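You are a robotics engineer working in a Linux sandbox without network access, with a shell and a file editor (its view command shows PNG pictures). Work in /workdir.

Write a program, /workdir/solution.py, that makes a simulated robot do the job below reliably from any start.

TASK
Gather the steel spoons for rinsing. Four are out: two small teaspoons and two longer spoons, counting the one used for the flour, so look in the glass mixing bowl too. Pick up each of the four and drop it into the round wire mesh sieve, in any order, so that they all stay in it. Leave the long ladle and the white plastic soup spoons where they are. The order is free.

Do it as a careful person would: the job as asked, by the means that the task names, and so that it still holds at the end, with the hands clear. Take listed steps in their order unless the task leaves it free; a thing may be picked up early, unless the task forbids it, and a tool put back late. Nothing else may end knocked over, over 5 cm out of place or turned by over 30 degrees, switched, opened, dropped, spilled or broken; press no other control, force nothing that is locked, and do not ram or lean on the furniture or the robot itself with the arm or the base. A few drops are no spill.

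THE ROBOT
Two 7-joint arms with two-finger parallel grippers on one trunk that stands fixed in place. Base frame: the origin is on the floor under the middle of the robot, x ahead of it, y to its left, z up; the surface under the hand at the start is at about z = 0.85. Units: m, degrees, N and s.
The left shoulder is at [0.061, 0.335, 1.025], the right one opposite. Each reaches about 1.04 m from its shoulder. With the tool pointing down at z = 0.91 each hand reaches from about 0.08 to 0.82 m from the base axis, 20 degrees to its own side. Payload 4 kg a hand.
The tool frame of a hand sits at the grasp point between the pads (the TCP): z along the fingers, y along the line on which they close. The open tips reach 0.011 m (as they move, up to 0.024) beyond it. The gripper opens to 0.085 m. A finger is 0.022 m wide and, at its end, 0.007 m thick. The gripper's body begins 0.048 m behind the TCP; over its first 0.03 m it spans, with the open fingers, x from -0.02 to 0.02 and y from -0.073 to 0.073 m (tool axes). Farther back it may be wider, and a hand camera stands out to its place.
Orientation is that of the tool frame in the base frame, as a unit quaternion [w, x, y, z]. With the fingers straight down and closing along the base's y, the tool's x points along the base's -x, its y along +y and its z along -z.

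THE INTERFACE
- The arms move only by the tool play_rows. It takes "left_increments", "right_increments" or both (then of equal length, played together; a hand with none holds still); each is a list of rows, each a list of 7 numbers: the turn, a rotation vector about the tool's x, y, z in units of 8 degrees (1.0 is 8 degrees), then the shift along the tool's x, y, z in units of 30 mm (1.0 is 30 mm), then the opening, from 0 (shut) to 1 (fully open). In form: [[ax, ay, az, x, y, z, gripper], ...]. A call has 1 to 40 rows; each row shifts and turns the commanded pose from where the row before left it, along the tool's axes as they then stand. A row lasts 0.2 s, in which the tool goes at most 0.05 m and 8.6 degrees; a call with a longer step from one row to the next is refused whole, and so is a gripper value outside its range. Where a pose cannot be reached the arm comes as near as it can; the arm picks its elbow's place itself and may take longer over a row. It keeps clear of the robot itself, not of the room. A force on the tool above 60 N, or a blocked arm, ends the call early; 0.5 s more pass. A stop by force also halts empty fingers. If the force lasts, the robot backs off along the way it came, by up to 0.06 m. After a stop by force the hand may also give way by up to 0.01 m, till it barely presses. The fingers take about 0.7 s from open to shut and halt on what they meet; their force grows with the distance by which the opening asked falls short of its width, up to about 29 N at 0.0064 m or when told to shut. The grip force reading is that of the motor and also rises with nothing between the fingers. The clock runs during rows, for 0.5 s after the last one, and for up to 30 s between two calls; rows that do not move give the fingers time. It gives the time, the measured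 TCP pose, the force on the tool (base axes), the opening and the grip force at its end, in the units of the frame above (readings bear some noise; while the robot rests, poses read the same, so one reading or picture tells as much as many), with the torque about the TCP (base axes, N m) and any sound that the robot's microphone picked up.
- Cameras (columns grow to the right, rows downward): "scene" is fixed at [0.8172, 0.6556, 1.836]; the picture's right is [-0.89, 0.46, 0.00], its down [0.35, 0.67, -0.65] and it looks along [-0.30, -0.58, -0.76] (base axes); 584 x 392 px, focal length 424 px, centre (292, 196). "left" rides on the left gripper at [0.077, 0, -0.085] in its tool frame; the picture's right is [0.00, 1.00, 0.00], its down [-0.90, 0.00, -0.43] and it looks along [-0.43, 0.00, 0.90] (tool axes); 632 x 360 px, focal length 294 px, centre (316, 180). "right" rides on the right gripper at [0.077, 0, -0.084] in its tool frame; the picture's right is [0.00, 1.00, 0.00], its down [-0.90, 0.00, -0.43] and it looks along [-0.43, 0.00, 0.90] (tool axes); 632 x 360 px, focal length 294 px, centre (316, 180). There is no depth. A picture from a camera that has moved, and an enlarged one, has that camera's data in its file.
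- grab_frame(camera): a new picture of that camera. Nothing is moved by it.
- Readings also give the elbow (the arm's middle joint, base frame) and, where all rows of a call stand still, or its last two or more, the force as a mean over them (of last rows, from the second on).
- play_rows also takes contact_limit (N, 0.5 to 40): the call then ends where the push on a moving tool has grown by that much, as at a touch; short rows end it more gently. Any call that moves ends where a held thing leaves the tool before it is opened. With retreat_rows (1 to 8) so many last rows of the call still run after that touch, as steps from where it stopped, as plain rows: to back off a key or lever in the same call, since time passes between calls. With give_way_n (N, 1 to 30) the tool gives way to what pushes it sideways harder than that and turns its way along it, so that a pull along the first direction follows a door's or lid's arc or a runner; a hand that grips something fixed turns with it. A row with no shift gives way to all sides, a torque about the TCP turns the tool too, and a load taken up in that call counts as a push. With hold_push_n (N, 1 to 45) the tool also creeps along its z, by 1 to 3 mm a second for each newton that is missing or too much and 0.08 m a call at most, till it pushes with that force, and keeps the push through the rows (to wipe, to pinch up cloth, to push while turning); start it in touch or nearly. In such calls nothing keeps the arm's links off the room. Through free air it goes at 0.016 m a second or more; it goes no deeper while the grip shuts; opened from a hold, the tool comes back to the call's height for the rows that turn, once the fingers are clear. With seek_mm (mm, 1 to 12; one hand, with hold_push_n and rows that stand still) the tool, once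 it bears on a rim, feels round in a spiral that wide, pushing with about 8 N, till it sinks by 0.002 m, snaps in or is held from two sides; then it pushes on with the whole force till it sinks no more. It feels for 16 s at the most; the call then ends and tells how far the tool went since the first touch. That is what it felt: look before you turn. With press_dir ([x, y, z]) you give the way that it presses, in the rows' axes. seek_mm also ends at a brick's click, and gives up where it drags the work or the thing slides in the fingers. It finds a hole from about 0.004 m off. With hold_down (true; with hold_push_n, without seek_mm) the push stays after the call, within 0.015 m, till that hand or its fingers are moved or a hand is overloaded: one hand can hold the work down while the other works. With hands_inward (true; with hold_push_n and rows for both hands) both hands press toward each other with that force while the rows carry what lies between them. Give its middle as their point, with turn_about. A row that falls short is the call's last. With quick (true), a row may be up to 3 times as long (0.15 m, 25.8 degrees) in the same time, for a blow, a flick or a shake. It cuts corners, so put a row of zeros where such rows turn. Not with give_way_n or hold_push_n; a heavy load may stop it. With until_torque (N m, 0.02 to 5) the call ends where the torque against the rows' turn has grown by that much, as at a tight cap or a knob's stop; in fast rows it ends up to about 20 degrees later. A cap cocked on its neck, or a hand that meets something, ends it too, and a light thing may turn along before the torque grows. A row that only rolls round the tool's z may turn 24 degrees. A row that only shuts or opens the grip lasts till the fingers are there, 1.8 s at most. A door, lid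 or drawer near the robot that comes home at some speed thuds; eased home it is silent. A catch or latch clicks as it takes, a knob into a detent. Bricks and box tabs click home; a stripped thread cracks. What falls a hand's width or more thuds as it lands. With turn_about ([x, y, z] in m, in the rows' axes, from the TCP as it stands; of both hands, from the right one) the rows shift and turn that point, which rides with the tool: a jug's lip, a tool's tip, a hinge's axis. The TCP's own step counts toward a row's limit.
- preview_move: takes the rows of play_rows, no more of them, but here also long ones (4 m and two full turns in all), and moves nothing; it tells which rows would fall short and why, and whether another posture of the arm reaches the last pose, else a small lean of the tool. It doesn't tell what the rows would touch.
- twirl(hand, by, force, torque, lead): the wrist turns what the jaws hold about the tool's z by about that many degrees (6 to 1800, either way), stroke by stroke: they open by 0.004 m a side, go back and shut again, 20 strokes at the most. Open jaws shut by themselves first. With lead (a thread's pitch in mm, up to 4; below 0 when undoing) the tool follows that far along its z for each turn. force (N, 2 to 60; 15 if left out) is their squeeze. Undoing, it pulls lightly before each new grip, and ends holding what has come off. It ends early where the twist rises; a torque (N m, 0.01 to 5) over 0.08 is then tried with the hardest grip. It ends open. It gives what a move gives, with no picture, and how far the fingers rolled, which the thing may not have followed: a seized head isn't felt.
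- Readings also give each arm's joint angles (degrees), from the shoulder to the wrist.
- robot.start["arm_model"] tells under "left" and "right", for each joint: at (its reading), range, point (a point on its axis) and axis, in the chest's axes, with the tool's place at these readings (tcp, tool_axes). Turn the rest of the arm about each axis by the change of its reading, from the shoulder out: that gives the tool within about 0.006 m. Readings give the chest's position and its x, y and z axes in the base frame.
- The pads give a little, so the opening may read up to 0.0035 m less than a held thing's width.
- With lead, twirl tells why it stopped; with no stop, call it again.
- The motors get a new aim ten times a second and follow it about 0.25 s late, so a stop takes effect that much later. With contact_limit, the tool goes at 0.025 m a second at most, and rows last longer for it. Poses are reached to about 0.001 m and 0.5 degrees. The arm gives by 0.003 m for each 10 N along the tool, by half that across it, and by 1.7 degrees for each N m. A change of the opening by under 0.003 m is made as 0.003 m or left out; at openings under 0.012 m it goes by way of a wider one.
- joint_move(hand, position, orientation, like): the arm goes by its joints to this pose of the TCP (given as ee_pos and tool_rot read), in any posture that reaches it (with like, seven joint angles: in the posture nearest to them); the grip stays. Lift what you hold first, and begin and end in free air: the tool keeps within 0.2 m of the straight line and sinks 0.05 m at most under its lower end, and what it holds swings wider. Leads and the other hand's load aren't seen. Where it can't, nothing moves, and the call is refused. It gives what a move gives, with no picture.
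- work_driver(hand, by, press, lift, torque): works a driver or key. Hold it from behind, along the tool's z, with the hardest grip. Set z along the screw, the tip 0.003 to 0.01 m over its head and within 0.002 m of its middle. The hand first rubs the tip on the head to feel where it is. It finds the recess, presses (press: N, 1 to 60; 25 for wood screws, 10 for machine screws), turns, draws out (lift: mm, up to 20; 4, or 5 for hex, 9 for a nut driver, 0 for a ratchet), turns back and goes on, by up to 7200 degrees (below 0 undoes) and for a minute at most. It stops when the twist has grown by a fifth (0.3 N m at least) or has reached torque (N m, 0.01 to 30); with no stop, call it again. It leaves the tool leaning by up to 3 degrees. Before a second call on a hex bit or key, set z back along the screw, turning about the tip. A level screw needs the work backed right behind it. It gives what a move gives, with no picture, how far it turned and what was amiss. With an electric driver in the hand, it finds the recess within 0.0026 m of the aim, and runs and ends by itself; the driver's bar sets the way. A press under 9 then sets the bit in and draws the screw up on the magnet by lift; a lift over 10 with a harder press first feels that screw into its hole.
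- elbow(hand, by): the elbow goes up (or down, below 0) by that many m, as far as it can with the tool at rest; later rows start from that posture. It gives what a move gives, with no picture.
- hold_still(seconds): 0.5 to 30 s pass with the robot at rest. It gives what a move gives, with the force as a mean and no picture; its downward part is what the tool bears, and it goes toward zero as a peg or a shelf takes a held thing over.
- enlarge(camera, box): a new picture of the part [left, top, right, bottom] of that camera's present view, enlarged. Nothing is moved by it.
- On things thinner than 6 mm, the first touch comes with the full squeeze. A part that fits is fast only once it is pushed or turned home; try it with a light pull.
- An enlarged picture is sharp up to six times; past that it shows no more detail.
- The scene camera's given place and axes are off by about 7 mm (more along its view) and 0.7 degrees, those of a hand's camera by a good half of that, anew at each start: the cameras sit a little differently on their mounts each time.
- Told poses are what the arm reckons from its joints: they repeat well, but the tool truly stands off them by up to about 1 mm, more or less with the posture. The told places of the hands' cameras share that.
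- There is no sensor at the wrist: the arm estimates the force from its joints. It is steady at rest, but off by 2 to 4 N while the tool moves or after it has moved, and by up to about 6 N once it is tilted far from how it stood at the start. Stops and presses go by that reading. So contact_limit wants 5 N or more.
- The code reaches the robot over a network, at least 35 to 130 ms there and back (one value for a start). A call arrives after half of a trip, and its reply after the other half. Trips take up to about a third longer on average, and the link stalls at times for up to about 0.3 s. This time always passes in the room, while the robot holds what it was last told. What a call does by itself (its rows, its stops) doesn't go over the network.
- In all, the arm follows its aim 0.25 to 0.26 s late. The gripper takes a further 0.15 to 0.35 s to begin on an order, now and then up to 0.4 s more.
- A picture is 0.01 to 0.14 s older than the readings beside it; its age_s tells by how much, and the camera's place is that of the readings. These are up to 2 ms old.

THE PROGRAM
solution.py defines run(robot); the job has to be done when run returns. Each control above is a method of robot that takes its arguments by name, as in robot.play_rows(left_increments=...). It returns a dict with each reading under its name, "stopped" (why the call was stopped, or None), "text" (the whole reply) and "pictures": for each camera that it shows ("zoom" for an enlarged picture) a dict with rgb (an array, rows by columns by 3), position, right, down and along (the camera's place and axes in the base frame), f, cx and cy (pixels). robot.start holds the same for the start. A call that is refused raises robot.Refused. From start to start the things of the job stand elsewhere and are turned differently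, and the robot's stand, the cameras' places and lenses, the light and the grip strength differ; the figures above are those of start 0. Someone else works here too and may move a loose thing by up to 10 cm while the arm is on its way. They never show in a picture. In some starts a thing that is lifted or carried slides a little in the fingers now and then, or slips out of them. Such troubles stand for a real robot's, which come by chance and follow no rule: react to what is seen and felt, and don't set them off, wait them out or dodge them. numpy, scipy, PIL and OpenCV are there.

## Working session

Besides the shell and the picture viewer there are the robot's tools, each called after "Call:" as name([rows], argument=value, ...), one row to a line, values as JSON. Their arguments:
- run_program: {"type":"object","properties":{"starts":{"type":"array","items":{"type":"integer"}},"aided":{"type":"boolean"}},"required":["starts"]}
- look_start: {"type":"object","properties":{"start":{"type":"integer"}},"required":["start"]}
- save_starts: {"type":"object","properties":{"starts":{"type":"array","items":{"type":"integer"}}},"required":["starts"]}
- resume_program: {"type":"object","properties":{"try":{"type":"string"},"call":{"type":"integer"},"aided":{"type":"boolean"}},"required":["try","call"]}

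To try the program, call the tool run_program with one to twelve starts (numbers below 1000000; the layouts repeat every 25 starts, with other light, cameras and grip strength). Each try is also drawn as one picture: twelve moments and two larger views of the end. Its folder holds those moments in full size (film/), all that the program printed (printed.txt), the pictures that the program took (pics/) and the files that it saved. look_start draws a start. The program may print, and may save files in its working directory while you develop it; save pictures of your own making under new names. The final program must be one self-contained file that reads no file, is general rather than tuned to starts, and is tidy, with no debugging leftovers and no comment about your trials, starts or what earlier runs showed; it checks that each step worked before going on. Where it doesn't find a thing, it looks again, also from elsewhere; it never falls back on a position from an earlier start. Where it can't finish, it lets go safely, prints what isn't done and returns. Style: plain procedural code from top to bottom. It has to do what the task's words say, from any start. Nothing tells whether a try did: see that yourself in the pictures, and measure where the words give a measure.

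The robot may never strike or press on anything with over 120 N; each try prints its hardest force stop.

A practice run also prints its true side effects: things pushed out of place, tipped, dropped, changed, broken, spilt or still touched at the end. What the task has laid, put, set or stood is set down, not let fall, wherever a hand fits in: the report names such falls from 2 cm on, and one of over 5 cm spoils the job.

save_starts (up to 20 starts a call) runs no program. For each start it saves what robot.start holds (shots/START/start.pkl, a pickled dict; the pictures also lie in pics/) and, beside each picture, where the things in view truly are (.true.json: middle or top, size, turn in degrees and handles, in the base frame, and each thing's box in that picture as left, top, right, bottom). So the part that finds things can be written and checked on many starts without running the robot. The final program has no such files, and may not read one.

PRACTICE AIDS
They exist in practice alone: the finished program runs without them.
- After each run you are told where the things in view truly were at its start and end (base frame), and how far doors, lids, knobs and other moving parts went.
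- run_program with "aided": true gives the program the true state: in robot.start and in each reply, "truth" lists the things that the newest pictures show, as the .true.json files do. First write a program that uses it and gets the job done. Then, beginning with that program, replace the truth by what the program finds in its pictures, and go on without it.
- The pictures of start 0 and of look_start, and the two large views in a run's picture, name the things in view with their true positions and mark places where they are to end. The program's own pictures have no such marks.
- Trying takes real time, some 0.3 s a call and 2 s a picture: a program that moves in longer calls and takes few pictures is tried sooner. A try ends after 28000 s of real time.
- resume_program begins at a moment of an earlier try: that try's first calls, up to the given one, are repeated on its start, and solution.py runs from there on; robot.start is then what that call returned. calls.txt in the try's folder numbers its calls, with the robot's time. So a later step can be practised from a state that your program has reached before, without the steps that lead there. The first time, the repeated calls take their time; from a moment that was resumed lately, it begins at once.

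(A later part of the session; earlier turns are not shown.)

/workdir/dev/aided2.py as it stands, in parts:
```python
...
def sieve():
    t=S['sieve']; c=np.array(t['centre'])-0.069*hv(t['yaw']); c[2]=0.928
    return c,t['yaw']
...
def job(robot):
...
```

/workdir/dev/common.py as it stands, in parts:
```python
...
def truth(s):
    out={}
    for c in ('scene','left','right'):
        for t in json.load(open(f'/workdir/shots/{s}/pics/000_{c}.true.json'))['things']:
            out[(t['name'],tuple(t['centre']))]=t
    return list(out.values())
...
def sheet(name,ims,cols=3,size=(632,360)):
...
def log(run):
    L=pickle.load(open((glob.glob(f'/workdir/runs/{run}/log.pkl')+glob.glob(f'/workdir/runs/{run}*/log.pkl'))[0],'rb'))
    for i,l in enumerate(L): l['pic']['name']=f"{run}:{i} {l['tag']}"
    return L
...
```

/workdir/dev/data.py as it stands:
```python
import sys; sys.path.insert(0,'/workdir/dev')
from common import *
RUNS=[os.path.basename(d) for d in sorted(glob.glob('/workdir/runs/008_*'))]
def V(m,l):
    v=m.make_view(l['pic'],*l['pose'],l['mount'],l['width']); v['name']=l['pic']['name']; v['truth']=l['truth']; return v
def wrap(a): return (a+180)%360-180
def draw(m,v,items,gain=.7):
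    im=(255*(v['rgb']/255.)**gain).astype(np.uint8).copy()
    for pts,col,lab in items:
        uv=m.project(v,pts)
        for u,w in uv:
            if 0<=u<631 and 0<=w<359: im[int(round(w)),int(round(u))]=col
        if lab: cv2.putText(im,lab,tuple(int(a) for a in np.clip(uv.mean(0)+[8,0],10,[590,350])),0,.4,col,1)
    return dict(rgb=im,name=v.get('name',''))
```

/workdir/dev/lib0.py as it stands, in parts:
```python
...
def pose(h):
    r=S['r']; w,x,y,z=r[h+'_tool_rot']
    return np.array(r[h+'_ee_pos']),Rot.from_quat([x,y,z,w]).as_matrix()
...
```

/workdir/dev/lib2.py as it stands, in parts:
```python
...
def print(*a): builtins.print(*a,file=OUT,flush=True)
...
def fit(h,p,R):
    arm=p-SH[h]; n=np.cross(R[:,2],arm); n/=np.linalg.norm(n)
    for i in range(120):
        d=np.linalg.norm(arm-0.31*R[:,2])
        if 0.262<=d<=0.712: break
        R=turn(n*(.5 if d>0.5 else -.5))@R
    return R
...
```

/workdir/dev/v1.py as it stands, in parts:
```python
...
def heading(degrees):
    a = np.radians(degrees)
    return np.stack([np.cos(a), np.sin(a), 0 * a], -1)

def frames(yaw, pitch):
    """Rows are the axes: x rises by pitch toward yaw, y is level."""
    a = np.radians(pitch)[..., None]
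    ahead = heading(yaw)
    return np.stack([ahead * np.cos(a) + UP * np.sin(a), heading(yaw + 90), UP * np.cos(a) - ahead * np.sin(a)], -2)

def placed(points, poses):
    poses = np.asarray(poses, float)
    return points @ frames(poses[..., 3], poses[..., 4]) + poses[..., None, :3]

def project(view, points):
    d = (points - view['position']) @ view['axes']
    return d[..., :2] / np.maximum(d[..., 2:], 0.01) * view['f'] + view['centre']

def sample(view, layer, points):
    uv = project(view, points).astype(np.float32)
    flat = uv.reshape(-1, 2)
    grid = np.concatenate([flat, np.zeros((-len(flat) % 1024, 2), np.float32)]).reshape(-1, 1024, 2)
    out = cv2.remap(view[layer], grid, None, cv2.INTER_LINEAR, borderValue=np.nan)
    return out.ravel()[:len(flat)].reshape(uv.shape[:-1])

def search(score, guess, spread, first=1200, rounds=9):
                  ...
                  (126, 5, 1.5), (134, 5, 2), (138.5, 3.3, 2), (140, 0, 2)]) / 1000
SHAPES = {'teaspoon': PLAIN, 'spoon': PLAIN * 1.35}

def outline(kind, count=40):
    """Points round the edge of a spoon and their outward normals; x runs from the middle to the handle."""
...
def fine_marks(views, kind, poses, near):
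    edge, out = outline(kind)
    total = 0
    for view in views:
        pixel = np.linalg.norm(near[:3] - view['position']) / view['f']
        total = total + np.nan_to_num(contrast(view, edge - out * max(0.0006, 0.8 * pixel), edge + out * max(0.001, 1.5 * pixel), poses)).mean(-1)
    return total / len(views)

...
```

View /workdir/out/a.png

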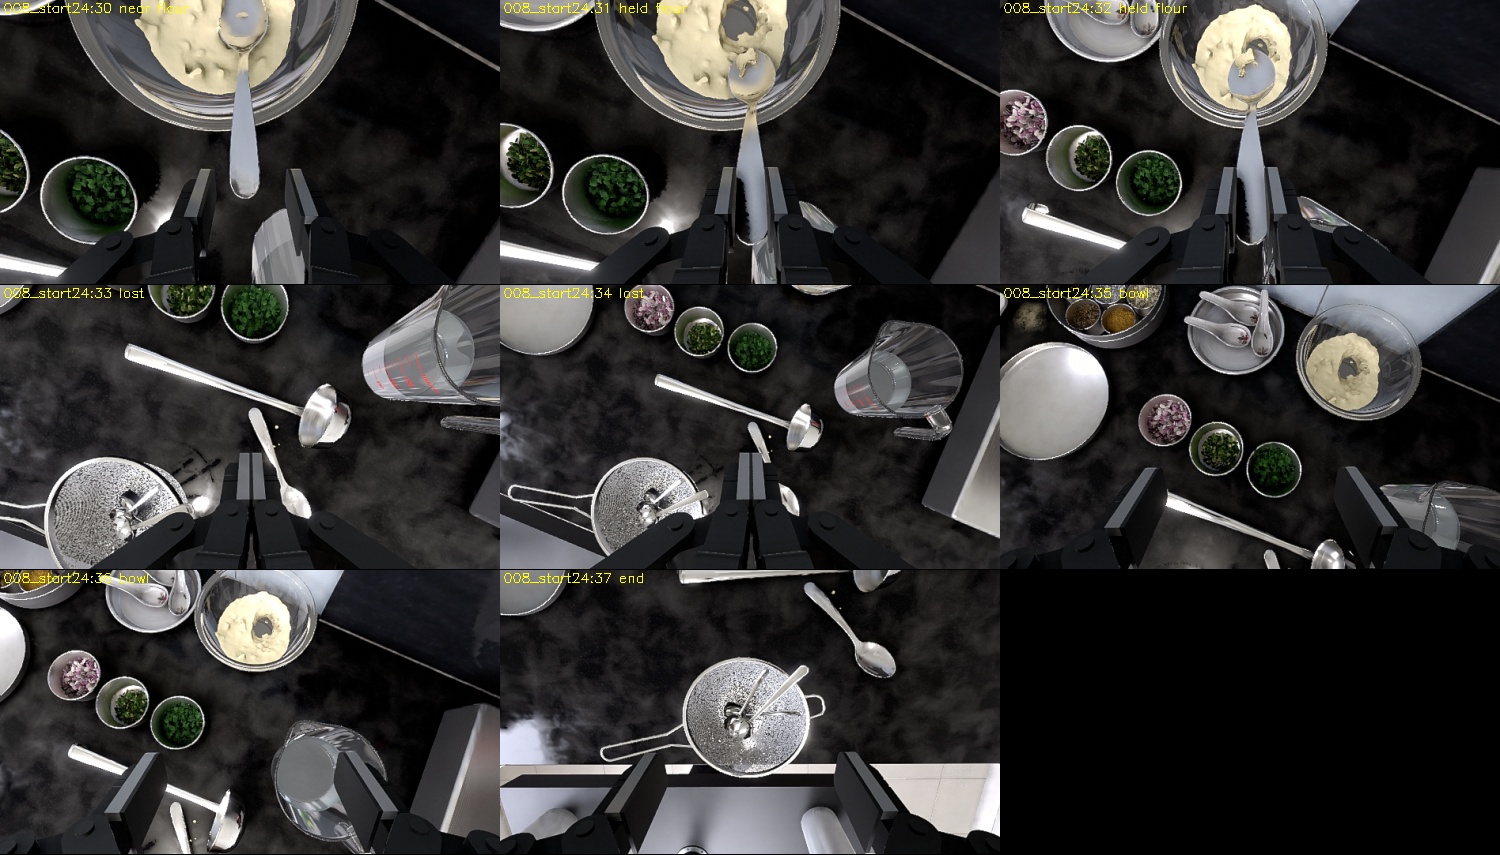

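```bash
cd /workdir; cat > dev/t7.py <<'EOF'
from data import *
import v1
def rect(v,pose,zf=lambda X:0*X):
    X,Y=np.meshgrid(np.arange(-.105,.105,.0003),np.arange(-.03,.03,.0003)); P=np.stack([X,Y,zf(X)],-1)
    uv=v1.project(v,v1.placed(P.reshape(-1,3),pose[:5])).reshape(*X.shape,2).astype(np.float32)
    im=cv2.remap(v['rgb'],uv,None,cv2.INTER_CUBIC); im=(255*(im/255.)**.8).astype(np.uint8)
    return im
S=np.array([0,1.5,6,14,24,34,46,56,64,70,76,86,100,120,140,165,178,185,189,190])/1000
W=np.array([0,5,11,17,21,22,21,16,10,5,3.3,3,3.7,5.6,7.5,9,9,7,3,0])/1000
KN=np.array([0,66,85,130,190])/1000
def shape(w,h,L=1): return np.stack([S*L,w,np.interp(S,KN,h)],1)
def over(im,sh):
    for s,w,h in sh:
        for sg in (1,-1): cv2.circle(im,(int((s-sh[-1,0]/2+.105)/.0003),int((sg*w+.03)/.0003)),1,(255,0,0),-1)
    return im
ims=[]
L=log('008_start24'); views=[V(v1,L[i]) for i in (33,37,36,34)]
g=np.array([.517,-.308,.86,47,0,0,0,0,0.])
def sc(Q,views,sign=1):
    out=[]
    for q in Q:
        v1.SHAPES['f']=shape(W,[q[5],q[6],q[7],0,0],1+q[8]); out.append(v1.fine_marks(views,'f',q[:5],q))
    return np.array(out)
q,m=v1.search(lambda Q:sc(Q,views),g,[.01,.01,.01,5,8,.01,.01,.01,.03],first=1500)
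q,m=v1.search(lambda Q:sc(Q,views),q,[.003,.003,.004,1,3,.005,.005,.005,.02],first=500); print(q.round(4).tolist(),m)
sh=shape(W,[q[5],q[6],q[7],0,0],1+q[8])
for v in views[:2]: ims.append(over(rect(v,q,lambda X:np.interp(X+sh[-1,0]/2,sh[:,0],sh[:,2])),sh))
for run in ('008_start1','008_start11'):
    L=[l for l in log(run) if l['tag'] in ('bowl','hover flour','near flour')]; views=[V(v1,l) for l in L]
    for v in views: v['light']=(v['light']-5*np.maximum(v['yellow']-.1,0)).astype(np.float32)
    t=[t for t in L[0]['truth'] if t['name']=='steel tablespoon'][0]
    tip=np.array(t['centre'])+[-.072,-.039,.0525]; g=np.r_[tip-.095*v1.frames(np.array(206.),np.array(36.))[0],206,36,.015,0,0,0]
    q,m=v1.search(lambda Q:sc(Q,views),g,[.006,.006,.006,4,4,.012,.006,.004,.02],first=1500)
    q,m=v1.search(lambda Q:sc(Q,views),q,[.003,.003,.004,1,3,.005,.005,.005,.02],first=500); print(q.round(4).tolist(),m,(q[:3]-t['centre']).round(4))
    sh=shape(W,[q[5],q[6],q[7],0,0],1+q[8])
    for v in views: ims.append(over(rect(v,q,lambda X:np.interp(X+sh[-1,0]/2,sh[:,0],sh[:,2])),sh))
sheet('a',ims,2,(700,200))
EOF
time python dev/t7.py
```

```text
[0.5183, -0.3055, 0.8624, 45.4051, -6.9708, 0.0036, -0.0113, -0.0074, 0.0252] 0.520068
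[0.8644, -0.218, 0.9074, 205.292, 37.6614, 0.0159, -0.0046, -0.0006, 0.0184] 0.4184568 [-0.0036 -0.001   0.0024]
[0.8121, -0.2697, 0.9097, 204.4911, 37.7959, 0.0068, 0.0028, 0.0013, -0.0033] 0.4297062 [-0.0059 -0.0027  0.0047]
real	0m16.456s
user	0m16.633s
sys	0m0.145s
```

View /workdir/out/a.png

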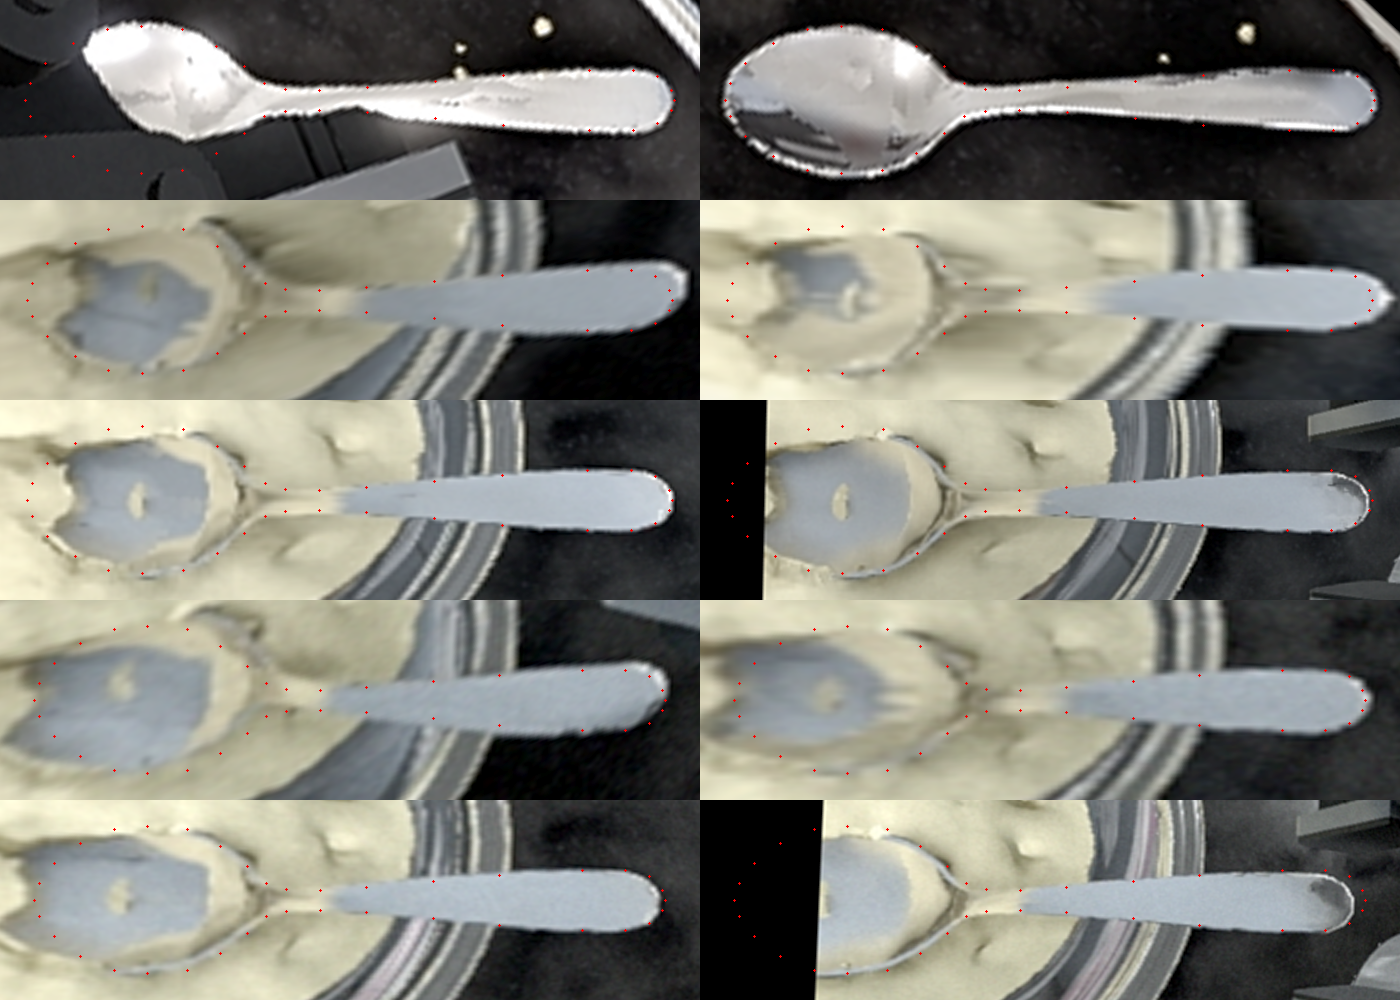

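```bash
cd /workdir; cat > dev/t8.py <<'EOF'
from data import *
import v1
views=[]
for run in RUNS:
    L=[l for l in log(run) if l['tag'] in ('bowl','hover flour','near flour')][:4]
    t=[t for t in L[0]['truth'] if t['name']=='steel tablespoon'][0]
    for l in L:
        v=V(v1,l); v['position']=v['position']-t['centre']; v['tag']=l['tag']
        v['light2']=(v['light']-5*np.maximum(v['yellow']-.1,0)).astype(np.float32)
        for k in ('peak','rough','yellow'): del v[k]
        views.append(v)
pose=np.array([-.004,-.0015,.003,205,37.5])
# per station: best (side centre, half width, height)
for s in (20,34,46,56,64,76,86,100,112,125,140,155,165,175,182):
    w0=np.interp(s,[0,14,34,56,64,76,100,140,165,185],[0,17,22,16,10,3.3,3.7,7.5,9,7])/1000
    def sc(Q):
        tot=0
        for v in views:
            px=np.linalg.norm(v['position'])/v['f']; R=v1.frames(pose[3],pose[4])
            for sg in (1,-1):
                for ds in (-.001,.001):
                    P=lambda o: np.stack([0*Q[:,0]+s/1000-.095+ds,Q[:,0]+sg*(Q[:,1]+o),Q[:,2]],1)@R+pose[:3]
                    lay='light2' if s>90 else 'light'
                    d=np.nan_to_num(v1.sample(v,lay,P(-.7*px))-v1.sample(v,lay,P(.7*px)))
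                    tot=tot+(np.tanh(d/1.) if s>90 else abs(np.tanh(d/.3)))
        return tot/len(views)/4
    q,m=v1.search(sc,[0,w0,0],[.002,.002,.012],rounds=6); print(s,(q*1000).round(1),round(float(m),2))
def sc(Q):
    tot=0
    for v in views:
        px=np.linalg.norm(v['position'])/v['f']; R=v1.frames(pose[3],pose[4])
        for y,b in ((0,0),(.002,.0003),(-.002,.0003)):
            P=lambda o: np.stack([Q[:,0]+o-b-.095,0*Q[:,0]+y,Q[:,1]],1)@R+pose[:3]
            tot=tot+np.tanh(np.nan_to_num(v1.sample(v,'light',P(-.8*px))-v1.sample(v,'light',P(.8*px)))/1.5)
    return tot/len(views)/3
print(v1.search(sc,[.19,0],[.006,.01]))
EOF
time python dev/t8.py
```

```text
20 [ 0.3 16.9 10.6] 0.34
34 [ -1.3  19.  -12.5] 0.36
46 [-0.9 18.9 -4.6] 0.38
56 [-2.4 13.3 -6.6] 0.34
64 [-1.4 11.  -0.5] 0.34
76 [ 1.4  3.4 -3.8] 0.31
86 [2.6 1.9 5.5] 0.3
100 [-0.2  4.4  0.2] 0.14
112 [-0.3  5.4  0.6] 0.14
125 [ 0.1  6.5 -2.7] 0.15
140 [  0.2   9.  -13. ] 0.32
155 [ 0.4  8.9 -0.2] 0.53
165 [ 0.5  9.2 -0.7] 0.57
175 [ 0.7  9.4 -1.9] 0.58
182 [ 0.7  8.6 -3. ] 0.51
(array([ 0.18844855, -0.00633953]), np.float32(0.45109227))
real	0m6.139s
user	0m4.853s
sys	0m0.291s
```

```bash
cd /workdir; cat > dev/t9.py <<'EOF'
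from data import *
import v1
from scipy.spatial import cKDTree
def along(pts,n):
    pts=np.array(pts,float)/1000; run=np.r_[0,np.cumsum(np.linalg.norm(np.diff(pts,axis=0),axis=1))]
    e=np.stack([np.interp(np.linspace(0,run[-1],n+1),run,c) for c in pts.T],1); return np.r_[e,e*[1,-1,1]]
P=np.r_[v1.heading(np.arange(0,360,4.))*.0905,along([(92,19,0),(120,11,0),(228,13,0),(235,10,0),(239,0,0)],40),along([(-111,0,0),(-111,8,0),(-105,15,0),(-92,16,0)],10)]
ims=[]; zs=set()
for s in range(25):
    T=truth(s); sv=[t for t in T if t['name']=='sieve'][0]
    S=v1.placed(P,np.r_[(np.array(sv['centre'])-.062*v1.heading(sv['yaw']))[:2],.93,sv['yaw'],-6.5]); tree=cKDTree(S[:,:2])
    im=np.zeros((250,300,3),np.uint8); px=lambda X:(int(150-(X[1]-.1)*330),int(240-(X[0]-.15)*330))
    for X in S: cv2.circle(im,px(X),0,(255,255,255),-1)
    o=[]
    for t in T:
        zs.add(t.get('foot_top_z',[0])[0]) if t['name']=='spoon' else 0
        if t['name'] in v1.SHAPES:
            E=v1.placed(v1.outline(t['name'])[0],[*t['centre'][:2],.85,t['yaw']+180,0])
            for X in E: cv2.circle(im,px(X),0,(0,255,0),-1)
            g=np.array(t['centre'])-.01*v1.heading(t['yaw']); o.append((round(tree.query(E[:,:2])[0].min(),3),round(tree.query(g[:2])[0],3)))
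        elif 'size' in t and t['name']!='sieve' and abs(t['size'][0]-t['size'][1])<.002: cv2.circle(im,px(t['centre']),int(t['size'][0]*165),(100,100,255),1)
    if min(o)[0]<.06: print(s,min(o)); ims.append(dict(rgb=im,name=str(s)))
print(zs)
sheet('a',ims,5,(300,250))
EOF
python dev/t9.py
```

```text
1 (np.float64(0.039), 0.093)
2 (np.float64(0.044), 0.048)
7 (np.float64(0.056), 0.102)
8 (np.float64(0.044), 0.048)
9 (np.float64(0.044), 0.048)
13 (np.float64(0.056), 0.08)
14 (np.float64(0.027), 0.106)
17 (np.float64(0.044), 0.048)
23 (np.float64(0.037), 0.085)
{0.85}
```

View /workdir/out/a.png

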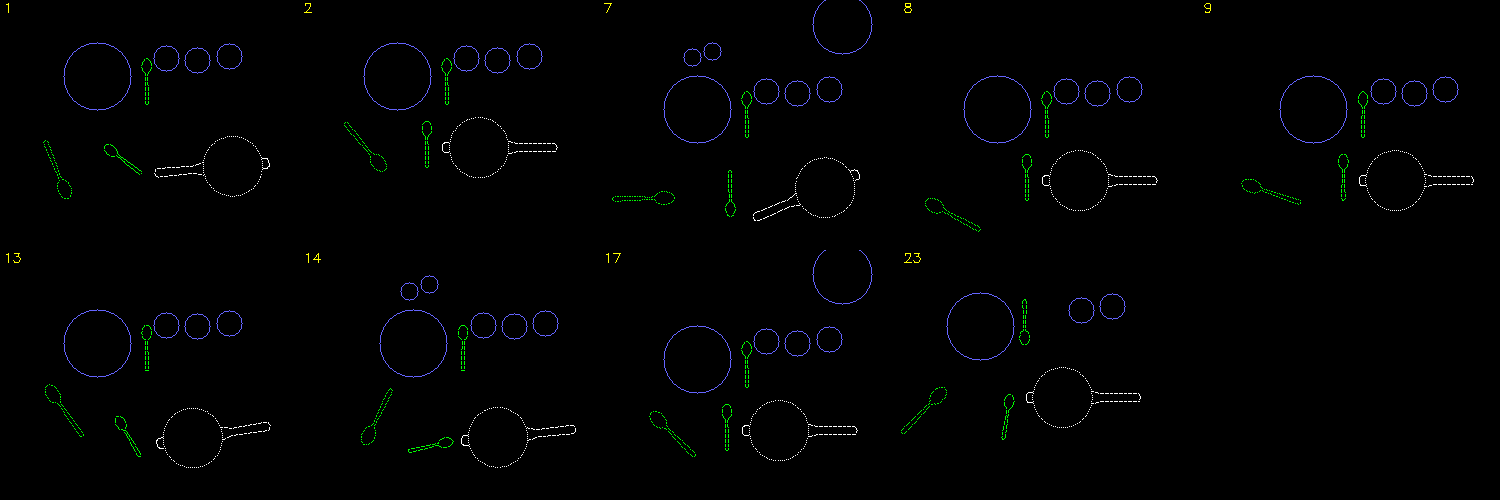

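```bash
cd /workdir; df -h . | tail -1; cat > dev/sol.py <<'EOF'
"""Gather the four steel spoons into the wire sieve.

The spoons and the sieve are found by fitting their outlines to the pictures of the hand
cameras. A pose is [x, y, z, yaw, pitch] (m, degrees); the x axis of a thing runs along its
handle and rises by the pitch.
"""
import itertools

import cv2
import numpy as np
from scipy.spatial.transform import Rotation

UP = np.array([0.0, 0.0, 1.0])
FLIP = np.diag([1.0, -1.0, -1.0])
COUNTER = 0.85
SPOON_COUNT = 4

SIDE = {"left": 1, "right": -1}
SHOULDER = {hand: np.array([0.061, 0.335 * side, 1.025]) for hand, side in SIDE.items()}
UPPER_ARM, FOREARM, HAND_LENGTH = 0.4208, 0.3143, 0.31
CAMERA_MOUNT = np.array([0.0767, 0.0, -0.0845])
FINGER_TIP = 0.024
TRAVEL_HEIGHT = 1.08

# Half outlines in mm, as (length from the bowl's tip, half width, height when lying).
PLAIN_SPOON = np.array([
    (0, 0, 9), (1.2, 4.5, 9), (4, 8, 9), (10, 11.8, 9.5), (17, 14.2, 9), (25, 14.5, 9), (34, 13.3, 9),
    (39, 10.5, 10), (45, 3.4, 11), (50, 2.8, 12.5), (59, 2.7, 13), (70, 3.4, 11), (84, 4, 8),
    (98, 4.5, 5), (112, 4.8, 2.5), (126, 5, 1.5), (134, 5, 2), (138.5, 3.3, 2), (140, 0, 2)])
FLOUR_SPOON = np.array([
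    (0, 0, 16), (1.5, 5, 16), (6, 11, 15), (14, 17, 14), (24, 21, 13.5), (34, 22, 13), (46, 20.5, 13),
    (56, 16, 13), (64, 10, 13), (70, 5, 13), (76, 3.3, 13.5), (86, 3.2, 14), (100, 4.2, 14),
    (125, 6.5, 12), (155, 8.9, 9.5), (175, 9.4, 6), (182, 8.4, 4.3), (187, 4.5, 2), (189, 0, 1.5)])

# The sieve, from the middle of its rim: wires in mm, the rest in m and degrees.
SIEVE_HANDLE = np.array([(92, 18, 0), (120, 9.5, 0), (226, 12, 0), (233, 9, 0), (237, 0, 0)])
SIEVE_HOOK = np.array([(-109, 0, 0), (-109, 8, 0), (-104, 13.5, 0), (-92, 15, 0)])
RIM_RADIUS, RIM_HEIGHT, RIM_PITCH = 0.0905, COUNTER + 0.08, -6.5
STANDING_HEIGHT, STANDING_PITCH = COUNTER + 0.1, 42.0

# Places from which the counter is surveyed, as (hand, x, y, tilt).
SURVEY = [("right", 0.60, -0.15, 35), ("right", 0.50, -0.05, 15), ("right", 0.40, -0.28, 20),
          ("left", 0.42, 0.45, 20), ("left", 0.55, 0.25, 25), ("left", 0.38, 0.15, 15)]
SURVEY_SHIFTS = [(0, 0), (0.03, -0.07), (-0.04, 0.07), (0.06, 0.04), (-0.02, -0.12), (0.02, 0.12)]


# ---------------------------------------------------------------- geometry

def wrap(degrees):
    return (degrees + 180) % 360 - 180


def heading(degrees):
    a = np.radians(degrees)
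    return np.stack([np.cos(a), np.sin(a), 0 * a], -1)


def azimuth(vector):
    return np.degrees(np.arctan2(vector[1], vector[0]))


def turn(vector):
    return Rotation.from_rotvec(vector, degrees=True).as_matrix()


def apart(a, b):
    """Distance over the counter."""
    return np.linalg.norm(np.asarray(a)[..., :2] - np.asarray(b)[..., :2], axis=-1)


def placed(points, poses):
    """Points of a thing at one pose or at many."""
    poses = np.asarray(poses, float)
    ahead, pitch = heading(poses[..., 3]), np.radians(poses[..., 4:5])
    axes = np.stack([ahead * np.cos(pitch) + UP * np.sin(pitch), heading(poses[..., 3] + 90),
                     UP * np.cos(pitch) - ahead * np.sin(pitch)], -2)
    return points @ axes + poses[..., None, :3]


def counter_grid(step, height):
    x, y = np.meshgrid(np.arange(0.1, 1.0, step), np.arange(-0.65, 0.75, step), indexing="ij")
    return np.stack([x, y, np.full_like(x, height)], -1)


def traced(half, count):
    """Evenly spaced points (m) on both sides of a half outline, and their outward normals."""
    run = np.r_[0, np.cumsum(np.linalg.norm(np.diff(half, axis=0), axis=1))]
    line = np.stack([np.interp(np.linspace(0, run[-1], count + 1), run, c) for c in half.T], 1) / 1000
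    points, normals = (line[1:] + line[:-1]) / 2, np.cross(UP, np.diff(line, axis=0))
    normals /= np.linalg.norm(normals, axis=1, keepdims=True)
    return np.r_[points, points * [1, -1, 1]], np.r_[normals, normals * [1, -1, 1]]


def spoon_model(name, half, grip, standing=False):
    """A spoon's outline about the place where it is gripped. Of a standing one only the handle shows."""
    height = np.interp(grip, half[:, 0], half[:, 2])
    half = half - [grip, 0, height]
    edge, out = traced(half, 40)
    along = (edge[:, 0] * 1000 + grip) / np.ptp(half[:, 0])
    parts = [along < 0.32, (along > 0.36) & (along < 0.95), along > 0.975]
    clear = along > (0.68 if standing else -1)
    return dict(name=name, standing=standing, height=height / 1000, spine=half * [1, 0, 1] / 1000,
                rim=(edge, out), edge=edge[clear], out=out[clear],
                parts=[part[clear] for part in parts if part[clear].any()])


LYING = [spoon_model("teaspoon", PLAIN_SPOON, 78), spoon_model("long spoon", PLAIN_SPOON * 1.35, 104),
         spoon_model("flour spoon", FLOUR_SPOON, 102)]
STANDING = spoon_model("flour spoon", FLOUR_SPOON, 166, standing=True)
RING = heading(np.arange(0, 360, 6.0))
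WIRES, WIRE_SIDES = (np.concatenate(pair) for pair in zip(traced(SIEVE_HANDLE, 16), traced(SIEVE_HOOK, 4)))


# ---------------------------------------------------------------- pictures

def project(view, points):
    seen = (points - view["position"]) @ view["axes"]
    return seen[..., :2] / np.maximum(seen[..., 2:], 0.01) * view["f"] + view["centre"]


def sample(view, layer, points):
    """The layer's values where the points appear; NaN where they are out of sight."""
    pixels = project(view, points).astype(np.float32).reshape(-1, 2)
    padded = np.concatenate([pixels, np.zeros((-len(pixels) % 1024, 2), np.float32)])
    values = cv2.remap(view[layer], padded.reshape(-1, 1024, 2), None, cv2.INTER_LINEAR, borderValue=np.nan)
    return values.ravel()[:len(pixels)].reshape(points.shape[:-1])


def contrast(view, bright, dark, layer="light"):
    return np.tanh((sample(view, layer, bright) - sample(view, "light", dark)) / 0.5)


def pixel_size(view, pose):
    return np.linalg.norm(pose[:3] - view["position"]) / view["f"]


def search(score, guess, spread, first=1200, rounds=9):
    """Maximise a score by a shrinking random search round the guess or guesses."""
    rng = np.random.default_rng(0)
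    pool = np.atleast_2d(np.array(guess, float))
    for i in range(rounds):
        count, reach = (first, 1.0) if i == 0 else (250, 0.4 * 0.62 ** (i - 1))
        steps = rng.uniform(-1, 1, (count, len(spread))) * spread * reach
        trial = np.concatenate([pool, pool[rng.integers(len(pool), size=count)] + steps])
        pool = trial[np.argsort(-score(trial))[:max(4, 24 - 3 * i)]]
    return pool[0]


def plain_view(picture, position):
    return dict(position=position, f=picture["f"], centre=np.array([picture["cx"], picture["cy"]]) - 0.5,
                axes=np.stack([picture["right"], picture["down"], picture["along"]], 1),
                light=np.log(np.asarray(picture["rgb"], np.float32).mean(2) + 20))


def camera_mount(picture, tcp, rot):
    """Where the camera truly sits on the hand, from the bright edges of the open finger pads."""
    view = plain_view(picture, tcp + rot @ CAMERA_MOUNT)
    (y0, y1), (z0, z1), e = (0.0442, 0.0495), (-0.0264, 0.0083), 0.0005
    long_edges = [((y + d, z), (y - d, z)) for z in np.linspace(z0 + 0.002, z1 - 0.002, 14)
                  for y, d in ((y0, e), (y1, -e))]
    short_edges = [((y, z + d), (y, z - d)) for y in np.linspace(y0 + 0.001, y1 - 0.001, 5)
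                   for z, d in ((z0, e), (z1, -2 * e))]
    pairs = np.array([[(0.011, side * y, z) for y, z in pair] for pair in long_edges + short_edges
                      for side in (1, -1)])
    signed = np.arange(len(pairs)) < 2 * len(long_edges)

    def score(shifts):
        points = (pairs - shifts[:, None, None]) @ rot.T + tcp
        marks = np.nan_to_num(contrast(view, points[:, :, 0], points[:, :, 1]))
        return np.where(signed, marks, abs(marks)).mean(1)

    return CAMERA_MOUNT + search(score, np.zeros(3), [0.009, 0.009, 0.015], first=4000)


def make_view(picture, tcp, rot, mount, width):
    """A picture as layers of brightness, grain and yellowness, with the gripper blanked out."""
    view = plain_view(picture, tcp + rot @ mount)
    rgb, light = np.asarray(picture["rgb"], np.float32), view["light"]
    gripper = np.zeros(light.shape, np.uint8)
    w, tip = width / 2, FINGER_TIP - 0.012 * (width / 0.085) ** 2.5
    finger = [(w, tip), (w + 0.009, tip), (w + 0.014, tip - 0.04), (w, tip - 0.04)]
    links = [(w + 0.002, tip - 0.04), (w + 0.02, tip - 0.037), (0.072, -0.04), (0.072, -0.06), (0.6 * w, -0.06)]
    for side, (depth, part) in itertools.product((1, -1), ((0.012, finger), (0.017, links))):
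        corners = np.array([(x, side * y, z) for x in (-depth, depth) for y, z in part]) @ rot.T + tcp
        cv2.fillConvexPoly(gripper, cv2.convexHull(project(view, corners).round().astype(np.int32)), 1)
    yellow = np.log((rgb[..., :2].min(2) + 20) / (rgb[..., 2] + 20))
    layers = dict(light=light, peak=cv2.dilate(light, np.ones((3, 3))),
                  grain=cv2.medianBlur(cv2.blur(abs(light - cv2.GaussianBlur(light, (0, 0), 1.5)), (3, 3)), 5),
                  yellow=yellow - np.median(yellow[light > np.median(light)]))
    for name, layer in layers.items():
        view[name] = np.where(gripper, np.nan, layer).astype(np.float32)
    return view


# ---------------------------------------------------------------- finding spoons

def spoon_edges(view, model, poses, near):
    """For each outline point, how much brighter it is inside than outside."""
    pixel, edge, out = pixel_size(view, near), model["edge"], model["out"]
    return np.nan_to_num(contrast(view, placed(edge - out * max(0.0006, 0.8 * pixel), poses),
                                  placed(edge + out * max(0.001, 1.5 * pixel), poses)))


def loose_edges(view, model, poses):
    """The same with some millimetres of slack, on every third point."""
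    edge, out = model["edge"], model["out"]
    kept = (np.arange(len(edge)) % 3 == 0) | model["parts"][-1]
    inside = edge - out * np.clip(abs(edge[:, 1:2]), 0.003, 0.004)
    marks = np.nan_to_num(contrast(view, placed(inside[kept], poses), placed((edge + 0.006 * out)[kept], poses),
                                   "peak"))
    return likeness(marks, [part[kept] for part in model["parts"]])


def likeness(marks, parts):
    """High only where the bowl, the shaft and the end of the handle all match."""
    return (marks.mean(-1) + np.min([marks[..., part].mean(-1) for part in parts], 0)) / 2


def fit_spoon(views, model, guess, spread, **effort):
    """The spoon that fits the views best; its mark is that of the last view."""
    near = np.atleast_2d(guess)[0]
    pose = search(lambda poses: sum(spoon_edges(view, model, poses, near).mean(-1) for view in views),
                  guess, spread, **effort)
    marks = spoon_edges(views[-1], model, pose, pose)
    return dict(model=model, pose=pose, mark=likeness(marks, model["parts"]), outline=marks.mean())


def distinct(spoons):
    """Keep the best of all the sightings that overlap."""
    kept = []
    for spoon in sorted(spoons, key=lambda s: -s["mark"]):
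        if all(apart(spoon["pose"], other["pose"]) > (0.05 if abs(wrap(2 * (spoon["pose"][3] - other["pose"][3]))) < 20
               and abs((spoon["pose"] - other["pose"])[:3] @ heading(other["pose"][3] + 90)) < 0.012 else 0.018)
               for other in kept):
            kept.append(spoon)
    return kept


def spot_lying(view):
    """Try every kind of spoon, in every direction, on each thin bright streak of the counter."""
    cells = counter_grid(0.002, COUNTER + 0.011)
    light = sample(view, "peak", cells)
    thin = cv2.morphologyEx(np.nan_to_num(light, nan=9), cv2.MORPH_TOPHAT,
                            cv2.getStructuringElement(cv2.MORPH_ELLIPSE, (13, 13)))
    thin = cv2.GaussianBlur(thin * np.isfinite(light), (0, 0), 1.2)
    crest = (thin > 0.3) & (thin > cv2.dilate(thin, np.ones((3, 3))) - 0.06)
    seeds = cells[crest & (np.indices(thin.shape).sum(0) % 2 == 0)]
    if not len(seeds):
        return []
    found = []
    for model in LYING:
        poses = np.array([[x, y, COUNTER + model["height"], yaw, 0] for x, y, _ in seeds for yaw in range(0, 360, 6)])
        marks = np.concatenate([loose_edges(view, model, part) for part in np.array_split(poses, len(poses) // 5000 + 1)])
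        for _ in range(8):
            if marks.max() < 0.35:
                break
            guess = poses[marks.argmax()]
            marks[apart(poses, guess) < 0.025] = 0
            found.append(fit_spoon([view], model, guess, [0.006, 0.006, 0, 5, 0], first=400, rounds=5))
    return found


def spot_standing(view):
    """Find the mixing bowl by its pale yellow batter, then a handle that rises out of it."""
    cells = counter_grid(0.004, COUNTER + 0.02)
    yellow, light = sample(view, "yellow", cells), sample(view, "light", cells)
    batter = ((yellow > 0.1) & (yellow < 0.6) & (light > 4.5)).astype(np.float32)
    cover = cv2.GaussianBlur(batter, (0, 0), 7)
    if cover.max() < 0.4:
        return []
    middle = cells.reshape(-1, 3)[cover.argmax()]
    poses = np.array([[*(middle + reach * heading(way))[:2], STANDING_HEIGHT, way + skew, STANDING_PITCH]
                      for way in np.arange(0, 360, 1.5) for reach in np.arange(0.075, 0.135, 0.004)
                      for skew in range(-30, 31, 10)])
    guesses = poses[np.argsort(-loose_edges(view, STANDING, poses))[:20]]
    return [fit_spoon([view], STANDING, guesses, [0.004, 0.004, 0, 6, 0])]


def spot_spoons(views, sieve, least):
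    """All steel spoons outside the sieve."""
    found = [spoon for view in views for spoon in spot_lying(view) + spot_standing(view)]
    return distinct([s for s in found if s["mark"] > least and apart(s["pose"], sieve) > 0.06])


def fit_in_hand(job, hand, view, model, held):
    """The spoon's pose in the hand, in the tool's axes turned upright; None if it does not show."""
    tcp, rot = measured(job, hand)
    view = dict(view, position=FLIP @ job["mount"][hand], axes=FLIP @ rot.T @ view["axes"])
    edge, out = model["rim"]

    def score(poses):
        inside, outside = placed(edge - 0.0006 * out, poses), placed(edge + 0.0008 * out, poses)
        hue = np.tanh(abs(sample(view, "yellow", inside) - sample(view, "yellow", outside)) / 0.15)
        return np.nan_to_num(np.maximum(abs(contrast(view, inside, outside)), hue)).mean(-1)

    pose = search(score, held, [0.012, 0.002, 0.008, 3, 40], first=4000)
    return pose, score(pose), score(search(score, held, [0.001, 0.001, 0.001, 1, 1], first=200, rounds=4))


# ---------------------------------------------------------------- finding the sieve

def sieve_edges(view, poses, near, slack=0.0):
    """Marks along the rim's outer edge and along the wires; NaN where out of sight."""
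    gap = max(0.001, 1.2 * pixel_size(view, near)) + slack
    layer = "peak" if slack else "light"
    rim = contrast(view, placed(RING * (RIM_RADIUS - gap), poses), placed(RING * (RIM_RADIUS + gap), poses), layer)
    wires = [contrast(view, placed(WIRES, poses), placed(WIRES + side * (gap + 0.002) * WIRE_SIDES, poses), layer)
             for side in (1, -1)]
    return rim, np.minimum(*wires)


def fit_sieve(views, guess, spread, slack=0.0):
    """The best pose, and how well what can be seen of the rim and of the wires matches there."""
    near = np.atleast_2d(guess)[0]
    pose = search(lambda poses: sum(np.nan_to_num(marks).mean(-1) for view in views
                                    for marks in sieve_edges(view, poses, near, slack)), guess, spread, rounds=7)
    rim, wires = (np.concatenate(marks) for marks in zip(*[sieve_edges(view, pose, pose) for view in views]))
    return pose, np.nansum(rim) / max(15, np.isfinite(rim).sum()), np.nansum(wires) / max(10, np.isfinite(wires).sum())


def find_sieve(views):
    """A bright ring round a grainy inside, with a wire handle; None if there is none."""
    cells = counter_grid(0.008, RIM_HEIGHT).reshape(-1, 1, 3)
    ring, marks = RING[::3], 0
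    for view in views:
        rim = contrast(view, cells + 0.078 * ring, cells + 0.104 * ring, "peak")
        mesh = np.minimum(sample(view, "grain", cells + 0.06 * ring) / 0.04, 1)
        marks = marks + np.nan_to_num(rim).mean(1) + np.nan_to_num(mesh - 0.5).mean(1)
    fits = []
    for _ in range(3):
        middle = cells[marks.argmax(), 0]
        marks[apart(cells[:, 0], middle) < 0.06] = -np.inf
        guesses = [[*middle, yaw, RIM_PITCH] for yaw in range(0, 360, 10)]
        rough = fit_sieve(views, guesses, [0.012, 0.012, 0, 5, 0], slack=0.004)[0]
        fits.append(fit_sieve(views, rough, [0.01, 0.01, 0.003, 4, 10]))
    pose, rim, wires = max(fits, key=lambda fit: fit[1] + fit[2])
    return (pose if rim > 0.35 and wires > 0.2 else None), fits
EOF
cat > dev/data.py <<'EOF'
import sys; sys.path.insert(0,'/workdir/dev')
from common import *
import sol as m, time
from sol import wrap
RUNS=[os.path.basename(d) for d in sorted(glob.glob('/workdir/runs/008_*'))]
def V(l):
    v=m.make_view(l['pic'],*l['pose'],l['mount'],l['width']); v['name']=l['pic']['name']; v['truth']=l['truth']; v['rgb']=l['pic']['rgb']; return v
def draw(v,items,gain=.7):
    im=(255*(v['rgb']/255.)**gain).astype(np.uint8).copy()
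    for pts,col,lab in items:
        uv=m.project(v,pts)
        for u,w in uv:
            if 0<=u<630 and 0<=w<358: im[int(round(w)):int(round(w))+2,int(round(u)):int(round(u))+2]=col
        if lab: cv2.putText(im,lab,tuple(int(a) for a in np.clip(uv.mean(0)+[8,0],10,[590,350])),0,.45,col,1)
    return dict(rgb=im,name=v.get('name',''))
def tpose(t):
    if t['name']=='sieve': return np.r_[(np.array(t['centre'])-.062*m.heading(t['yaw']))[:2],.93,t['yaw'],-6.5]
    if t['name']=='steel tablespoon':
        if t['centre'][2]>.88: return np.r_[np.array(t['centre'])+[-.0545,-.0255,.0455],205,42]
        return np.r_[(np.array(t['centre'])+.007*m.heading(t['yaw']))[:2],.864,t['yaw'],0]
    M=m.LYING[t['name']=='spoon']; return np.r_[(np.array(t['centre'])-(.008 if t['name']=='teaspoon' else .0095)*m.heading(t['yaw']))[:2],.85+M['height'],t['yaw']+180,0]
def tmodel(t): return {'teaspoon':m.LYING[0],'spoon':m.LYING[1],'steel tablespoon':m.STANDING if t['centre'][2]>.88 else m.LYING[2]}[t['name']]
SP=('teaspoon','spoon','steel tablespoon')
def r2(x): return round(float(x),2)
EOF
cat > dev/t10.py <<'EOF'
from data import *
for run in RUNS:
    L=log(run); views=[V(l) for l in L[:6]]; t0=time.time()
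    pose,fits=m.find_sieve(views); dt=time.time()-t0
    t=tpose([t for l in L[:6] for t in l['truth'] if t['name']=='sieve'][0])
    e=pose-t; s=f"{run[9:]} {dt:.1f}s {np.round(e[:3]*1000,1)} {wrap(e[3]):.1f} {e[4]:.1f} "+str([(r2(f[1]),r2(f[2])) for f in fits])
    s+=' | track '
    for l in L:
        if l['tag'].startswith(('over','low','after')):
            v=V(l); p,a,b=m.fit_sieve([v],pose,[.008,.008,0,3,0]); s+=f"{a:.2f}/{m.apart(p,pose)*1000:.0f} "
    print(s)
EOF
python dev/t10.py
```

```text
/dev/vda        252G  2.4G   79G   3% /
1 2.7s [-0.7  0.4  1.6] -0.4 0.1 [(0.64, 0.58), (0.07, -0.08), (0.06, -0.05)] | track 0.88/1 0.85/1 0.95/1 0.92/0 0.99/1 0.99/1 0.84/0 0.90/1 0.46/1 0.81/2 0.89/6 0.87/4 
10 2.5s [ 1.  -0.3 -0.7] -0.1 -0.6 [(0.7, 0.35), (0.07, 0.0), (0.07, -0.13)] | track 0.82/2 0.92/1 0.93/2 0.89/1 0.92/1 0.97/2 0.85/2 0.87/2 0.79/3 0.80/4 0.76/8 0.80/1 
11 2.7s [ 0.4  1.  -0.2] -0.1 -0.1 [(0.85, 0.59), (0.07, -0.05), (0.09, -0.11)] | track 0.89/1 0.91/1 0.95/2 0.95/1 0.95/1 0.99/1 0.86/2 0.91/1 0.55/2 0.84/2 0.77/6 0.84/2 
13 2.4s [ 0.1 -0.4  0.9] -0.1 0.3 [(0.85, 0.83), (0.08, -0.1), (0.07, 0.03)] | track 0.85/1 0.84/1 0.86/1 0.80/1 0.85/1 0.89/1 0.80/0 0.78/0 0.84/1 0.70/1 0.75/2 0.80/4 
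14 2.4s [-1.7  0.1  0.1] 0.6 0.4 [(0.68, 0.63), (0.08, -0.1), (0.07, -0.03)] | track 0.79/2 0.81/0 0.89/2 0.85/1 0.88/1 0.95/1 0.82/1 0.81/1 0.87/2 0.70/2 0.68/1 0.75/4 
15 2.3s [-0.8 -1.4 -0.8] 0.1 -0.6 [(0.71, 0.73), (0.11, -0.07), (0.06, -0.08)] | track 0.81/0 0.88/0 0.88/0 0.95/0 0.97/1 0.98/1 0.91/0 0.87/1 0.59/1 0.90/1 0.77/7 0.88/1 
16 2.7s [ 1.  -0.2 -0.3] 0.3 0.4 [(0.8, 0.77), (0.12, -0.09), (0.1, -0.09)] | track 0.82/1 0.82/1 0.92/1 0.86/1 0.90/1 0.95/1 0.76/0 0.88/0 0.83/1 0.86/1 0.84/6 0.83/1 
19 2.3s [-0.4 -1.   1.6] 0.7 0.1 [(0.78, 0.77), (0.09, 0.22), (0.06, -0.1)] | track 0.86/2 0.85/2 0.97/3 0.88/1 0.95/2 0.99/2 0.90/3 0.96/2 0.71/4 0.87/3 0.76/7 0.84/2 
23 2.3s [-1.7 -0.4  2.2] -0.0 0.6 [(0.77, 0.51), (0.08, -0.07), (0.08, -0.08)] | track 0.75/3 0.88/2 0.81/3 0.82/1 0.78/1 0.90/1 0.73/3 0.75/2 0.78/2 0.77/2 0.80/1 0.82/4 
24 2.6s [ 0.2 -0.4  1. ] -0.3 0.1 [(0.63, 0.62), (0.12, 0.05), (0.1, -0.06)] | track 0.88/1 0.92/1 0.98/1 0.90/2 0.95/1 0.98/2 0.87/3 0.92/2 0.37/3 
4 2.4s [-1.4 -0.1  1.4] -0.0 -0.3 [(0.83, 0.42), (0.04, -0.07), (0.09, -0.12)] | track 0.79/1 0.91/2 0.91/1 0.89/1 0.96/1 0.87/1 0.72/1 0.80/2 0.81/1 0.86/0 0.84/1 0.84/2 
7 2.2s [1.9 0.7 4. ] -0.3 0.3 [(0.11, -0.12), (0.6, 0.44), (0.08, -0.08)] | track 0.82/2 0.73/3 0.95/3 0.87/3 0.83/4 0.98/3 0.85/3 0.89/3 0.44/2 0.71/3 0.85/2 0.83/2 
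```

```bash
cd /workdir; cat > dev/t11.py <<'EOF'
from data import *
for run in RUNS:
    L=log(run); views=[V(l) for l in L[:6]]+[V(l) for l in L if l['tag']=='bowl'][:1]; t0=time.time()
    T={(t['name'],round(t['centre'][0],2),round(t['centre'][1],2)):t for l in L[:6] for t in l['truth'] if t['name'] in SP}
    T.update({1:t for t in views[-1]['truth'] if t['name']=='steel tablespoon' and not any(k[0]==t['name'] for k in T)})
    sv=tpose([t for l in L[:6] for t in l['truth'] if t['name']=='sieve'][0])
    F=m.spot_spoons(views[:6],sv,.3)+[s for s in m.spot_standing(views[6])]; s=f"{run[9:]} {time.time()-t0:.0f}s "
    for f in F[:9]+F[-1:]:
        t=min(T.values(),key=lambda t:m.apart(tpose(t),f['pose'])); d=m.apart(tpose(t),f['pose'])
        s+=f" {f['model']['name'][0]}{'S' if f['model']['standing'] else ''}{f['mark']:.2f}"+(f"({d*1000:.0f}{'' if tmodel(t) is f['model'] else '!'})" if d<.03 else '')
    print(s)
EOF
python dev/t11.py
```

```text
1 10s  t0.99(3) t0.98(3) l0.72(1) t0.54 t0.50 t0.49 t0.48 t0.47 t0.47 fS0.81(1)
10 10s  t0.98(5) l0.96(3) t0.95(5) t0.59 t0.53 t0.51 t0.49 l0.48 t0.48 fS0.54(1)
11 11s  t0.98(2) l0.95(6) t0.94(5) t0.61 l0.53 t0.48 t0.46 l0.45 fS0.43 fS0.84(2)
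13 11s  t1.00(1) t0.99(1) l0.96(1) t0.63 t0.58 f0.48 fS0.48(27) t0.47 l0.46 fS0.55
14 11s  t1.00(2) l0.94(2) t0.93(4) l0.51 t0.48 fS0.42 l0.41 t0.41 l0.37 fS0.58(4)
15 11s  t0.98(2) l0.89(3) t0.86(1) t0.57 l0.56 t0.51 t0.46 t0.44 t0.44 fS0.80(2)
16 9s  t0.98(1) l0.81(2) t0.72(5) t0.63 t0.53 f0.53 t0.49 f0.47 l0.47 fS0.48(4)
19 9s  t0.99(3) t0.98(2) l0.96(2) l0.57 t0.57 t0.52 t0.51 f0.51 t0.48 fS0.79(2)
23 7s  t0.97(3) l0.95(3) f0.61 t0.54 t0.52 f0.52 t0.51 t0.51 fS0.50 fS0.65(4)
24 9s  t0.98(2) t0.94(7) t0.57 t0.57 t0.56 t0.55 f0.52(7!) t0.51 t0.48 fS0.86(2)
4 11s  t0.99(5) l0.94(3) t0.88(3) fS0.67 t0.60 t0.56 f0.54 t0.49 t0.47 fS0.85(4)
7 11s  t1.00(5) t0.98(4) l0.91(2) fS0.58 f0.51 l0.49 t0.48 t0.40 t0.40 fS0.89(2)
```

```bash
cd /workdir; cat > dev/t12.py <<'EOF'
from data import *
for run in RUNS:
    L=log(run); s=run[9:]
    for i,l in enumerate(L):
        if not l['tag'].startswith('near'): continue
        name={'flour':'steel tablespoon'}.get(l['tag'][5:],l['tag'][5:])
        a,b,c=(V(L[j]) for j in ((i-3,i-1,i) if name[1]=='t' else (i-2,i-1,i)))
        t=min([t for t in b['truth'] if t['name']==name],key=lambda t:m.apart(t['centre'],l['pose'][0])); tp=tpose(t); M=tmodel(t)
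        f=max([f for f in m.spot_lying(a)+m.spot_standing(a) if m.apart(f['pose'],tp)<.15],key=lambda f:f['mark']-m.apart(f['pose'],tp))
        g=m.fit_spoon([a,b],f['model'],f['pose'],[.004,.004,.008,2,5])
        h=m.fit_spoon([a,b,c],f['model'],g['pose'],[.003,.003,.004,2,3]); e=h['pose']-tp; ax=m.heading(tp[3])
        s+=f"\n   {name[:5]} {'' if f['model'] is M else 'WRONG'} {f['mark']:.2f} {g['mark']:.2f} {h['mark']:.2f}/{h['outline']:.2f} e {e[:3]@ax*1000:.1f} {e[:3]@m.heading(tp[3]+90)*1000:.1f} {e[2]*1000:.1f} {wrap(e[3]):.1f} {e[4]:.1f}"
    print(s.replace('\n',' |'))
EOF
python dev/t12.py
```

```text
1 |   teasp  0.87 0.85 0.59/0.62 e 0.8 -0.8 2.5 0.1 -0.7 |   teasp  0.93 0.78 0.57/0.64 e 0.2 -0.6 1.6 -0.1 -0.6 |   spoon  0.68 0.65 0.47/0.50 e 0.6 -0.7 1.7 0.6 -0.2 |   steel  0.81 0.87 0.87/0.88 e 1.2 -0.1 -0.5 0.8 -2.6
10 |   teasp  0.66 0.88 0.86/0.97 e 0.4 -0.4 -0.6 -0.1 -2.5 |   teasp  0.90 0.95 0.93/0.94 e 1.7 -0.1 2.5 0.1 -0.6 |   spoon  0.90 0.98 0.81/0.89 e 2.3 -0.1 0.8 0.5 -1.6 |   steel  0.54 0.83 0.73/0.76 e 0.3 0.5 0.7 1.1 -2.6
11 |   teasp  0.89 0.90 0.49/0.59 e -0.0 1.1 -5.1 0.6 -3.8 |   teasp  0.90 0.97 0.82/0.81 e 0.6 0.8 -5.3 0.3 -4.8 |   spoon  0.86 0.19 0.49/0.59 e 1.7 1.7 -4.4 0.2 -4.4 |   steel  0.84 0.89 0.82/0.84 e 0.9 -0.1 0.1 1.4 -3.5Traceback (most recent call last):
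  File "/workdir/dev/t12.py", line 9, in <module>
    f=max([f for f in m.spot_lying(a)+m.spot_standing(a) if m.apart(f['pose'],tp)<.15],key=lambda f:f['mark']-m.apart(f['pose'],tp))
ValueError: max() iterable argument is empty
```

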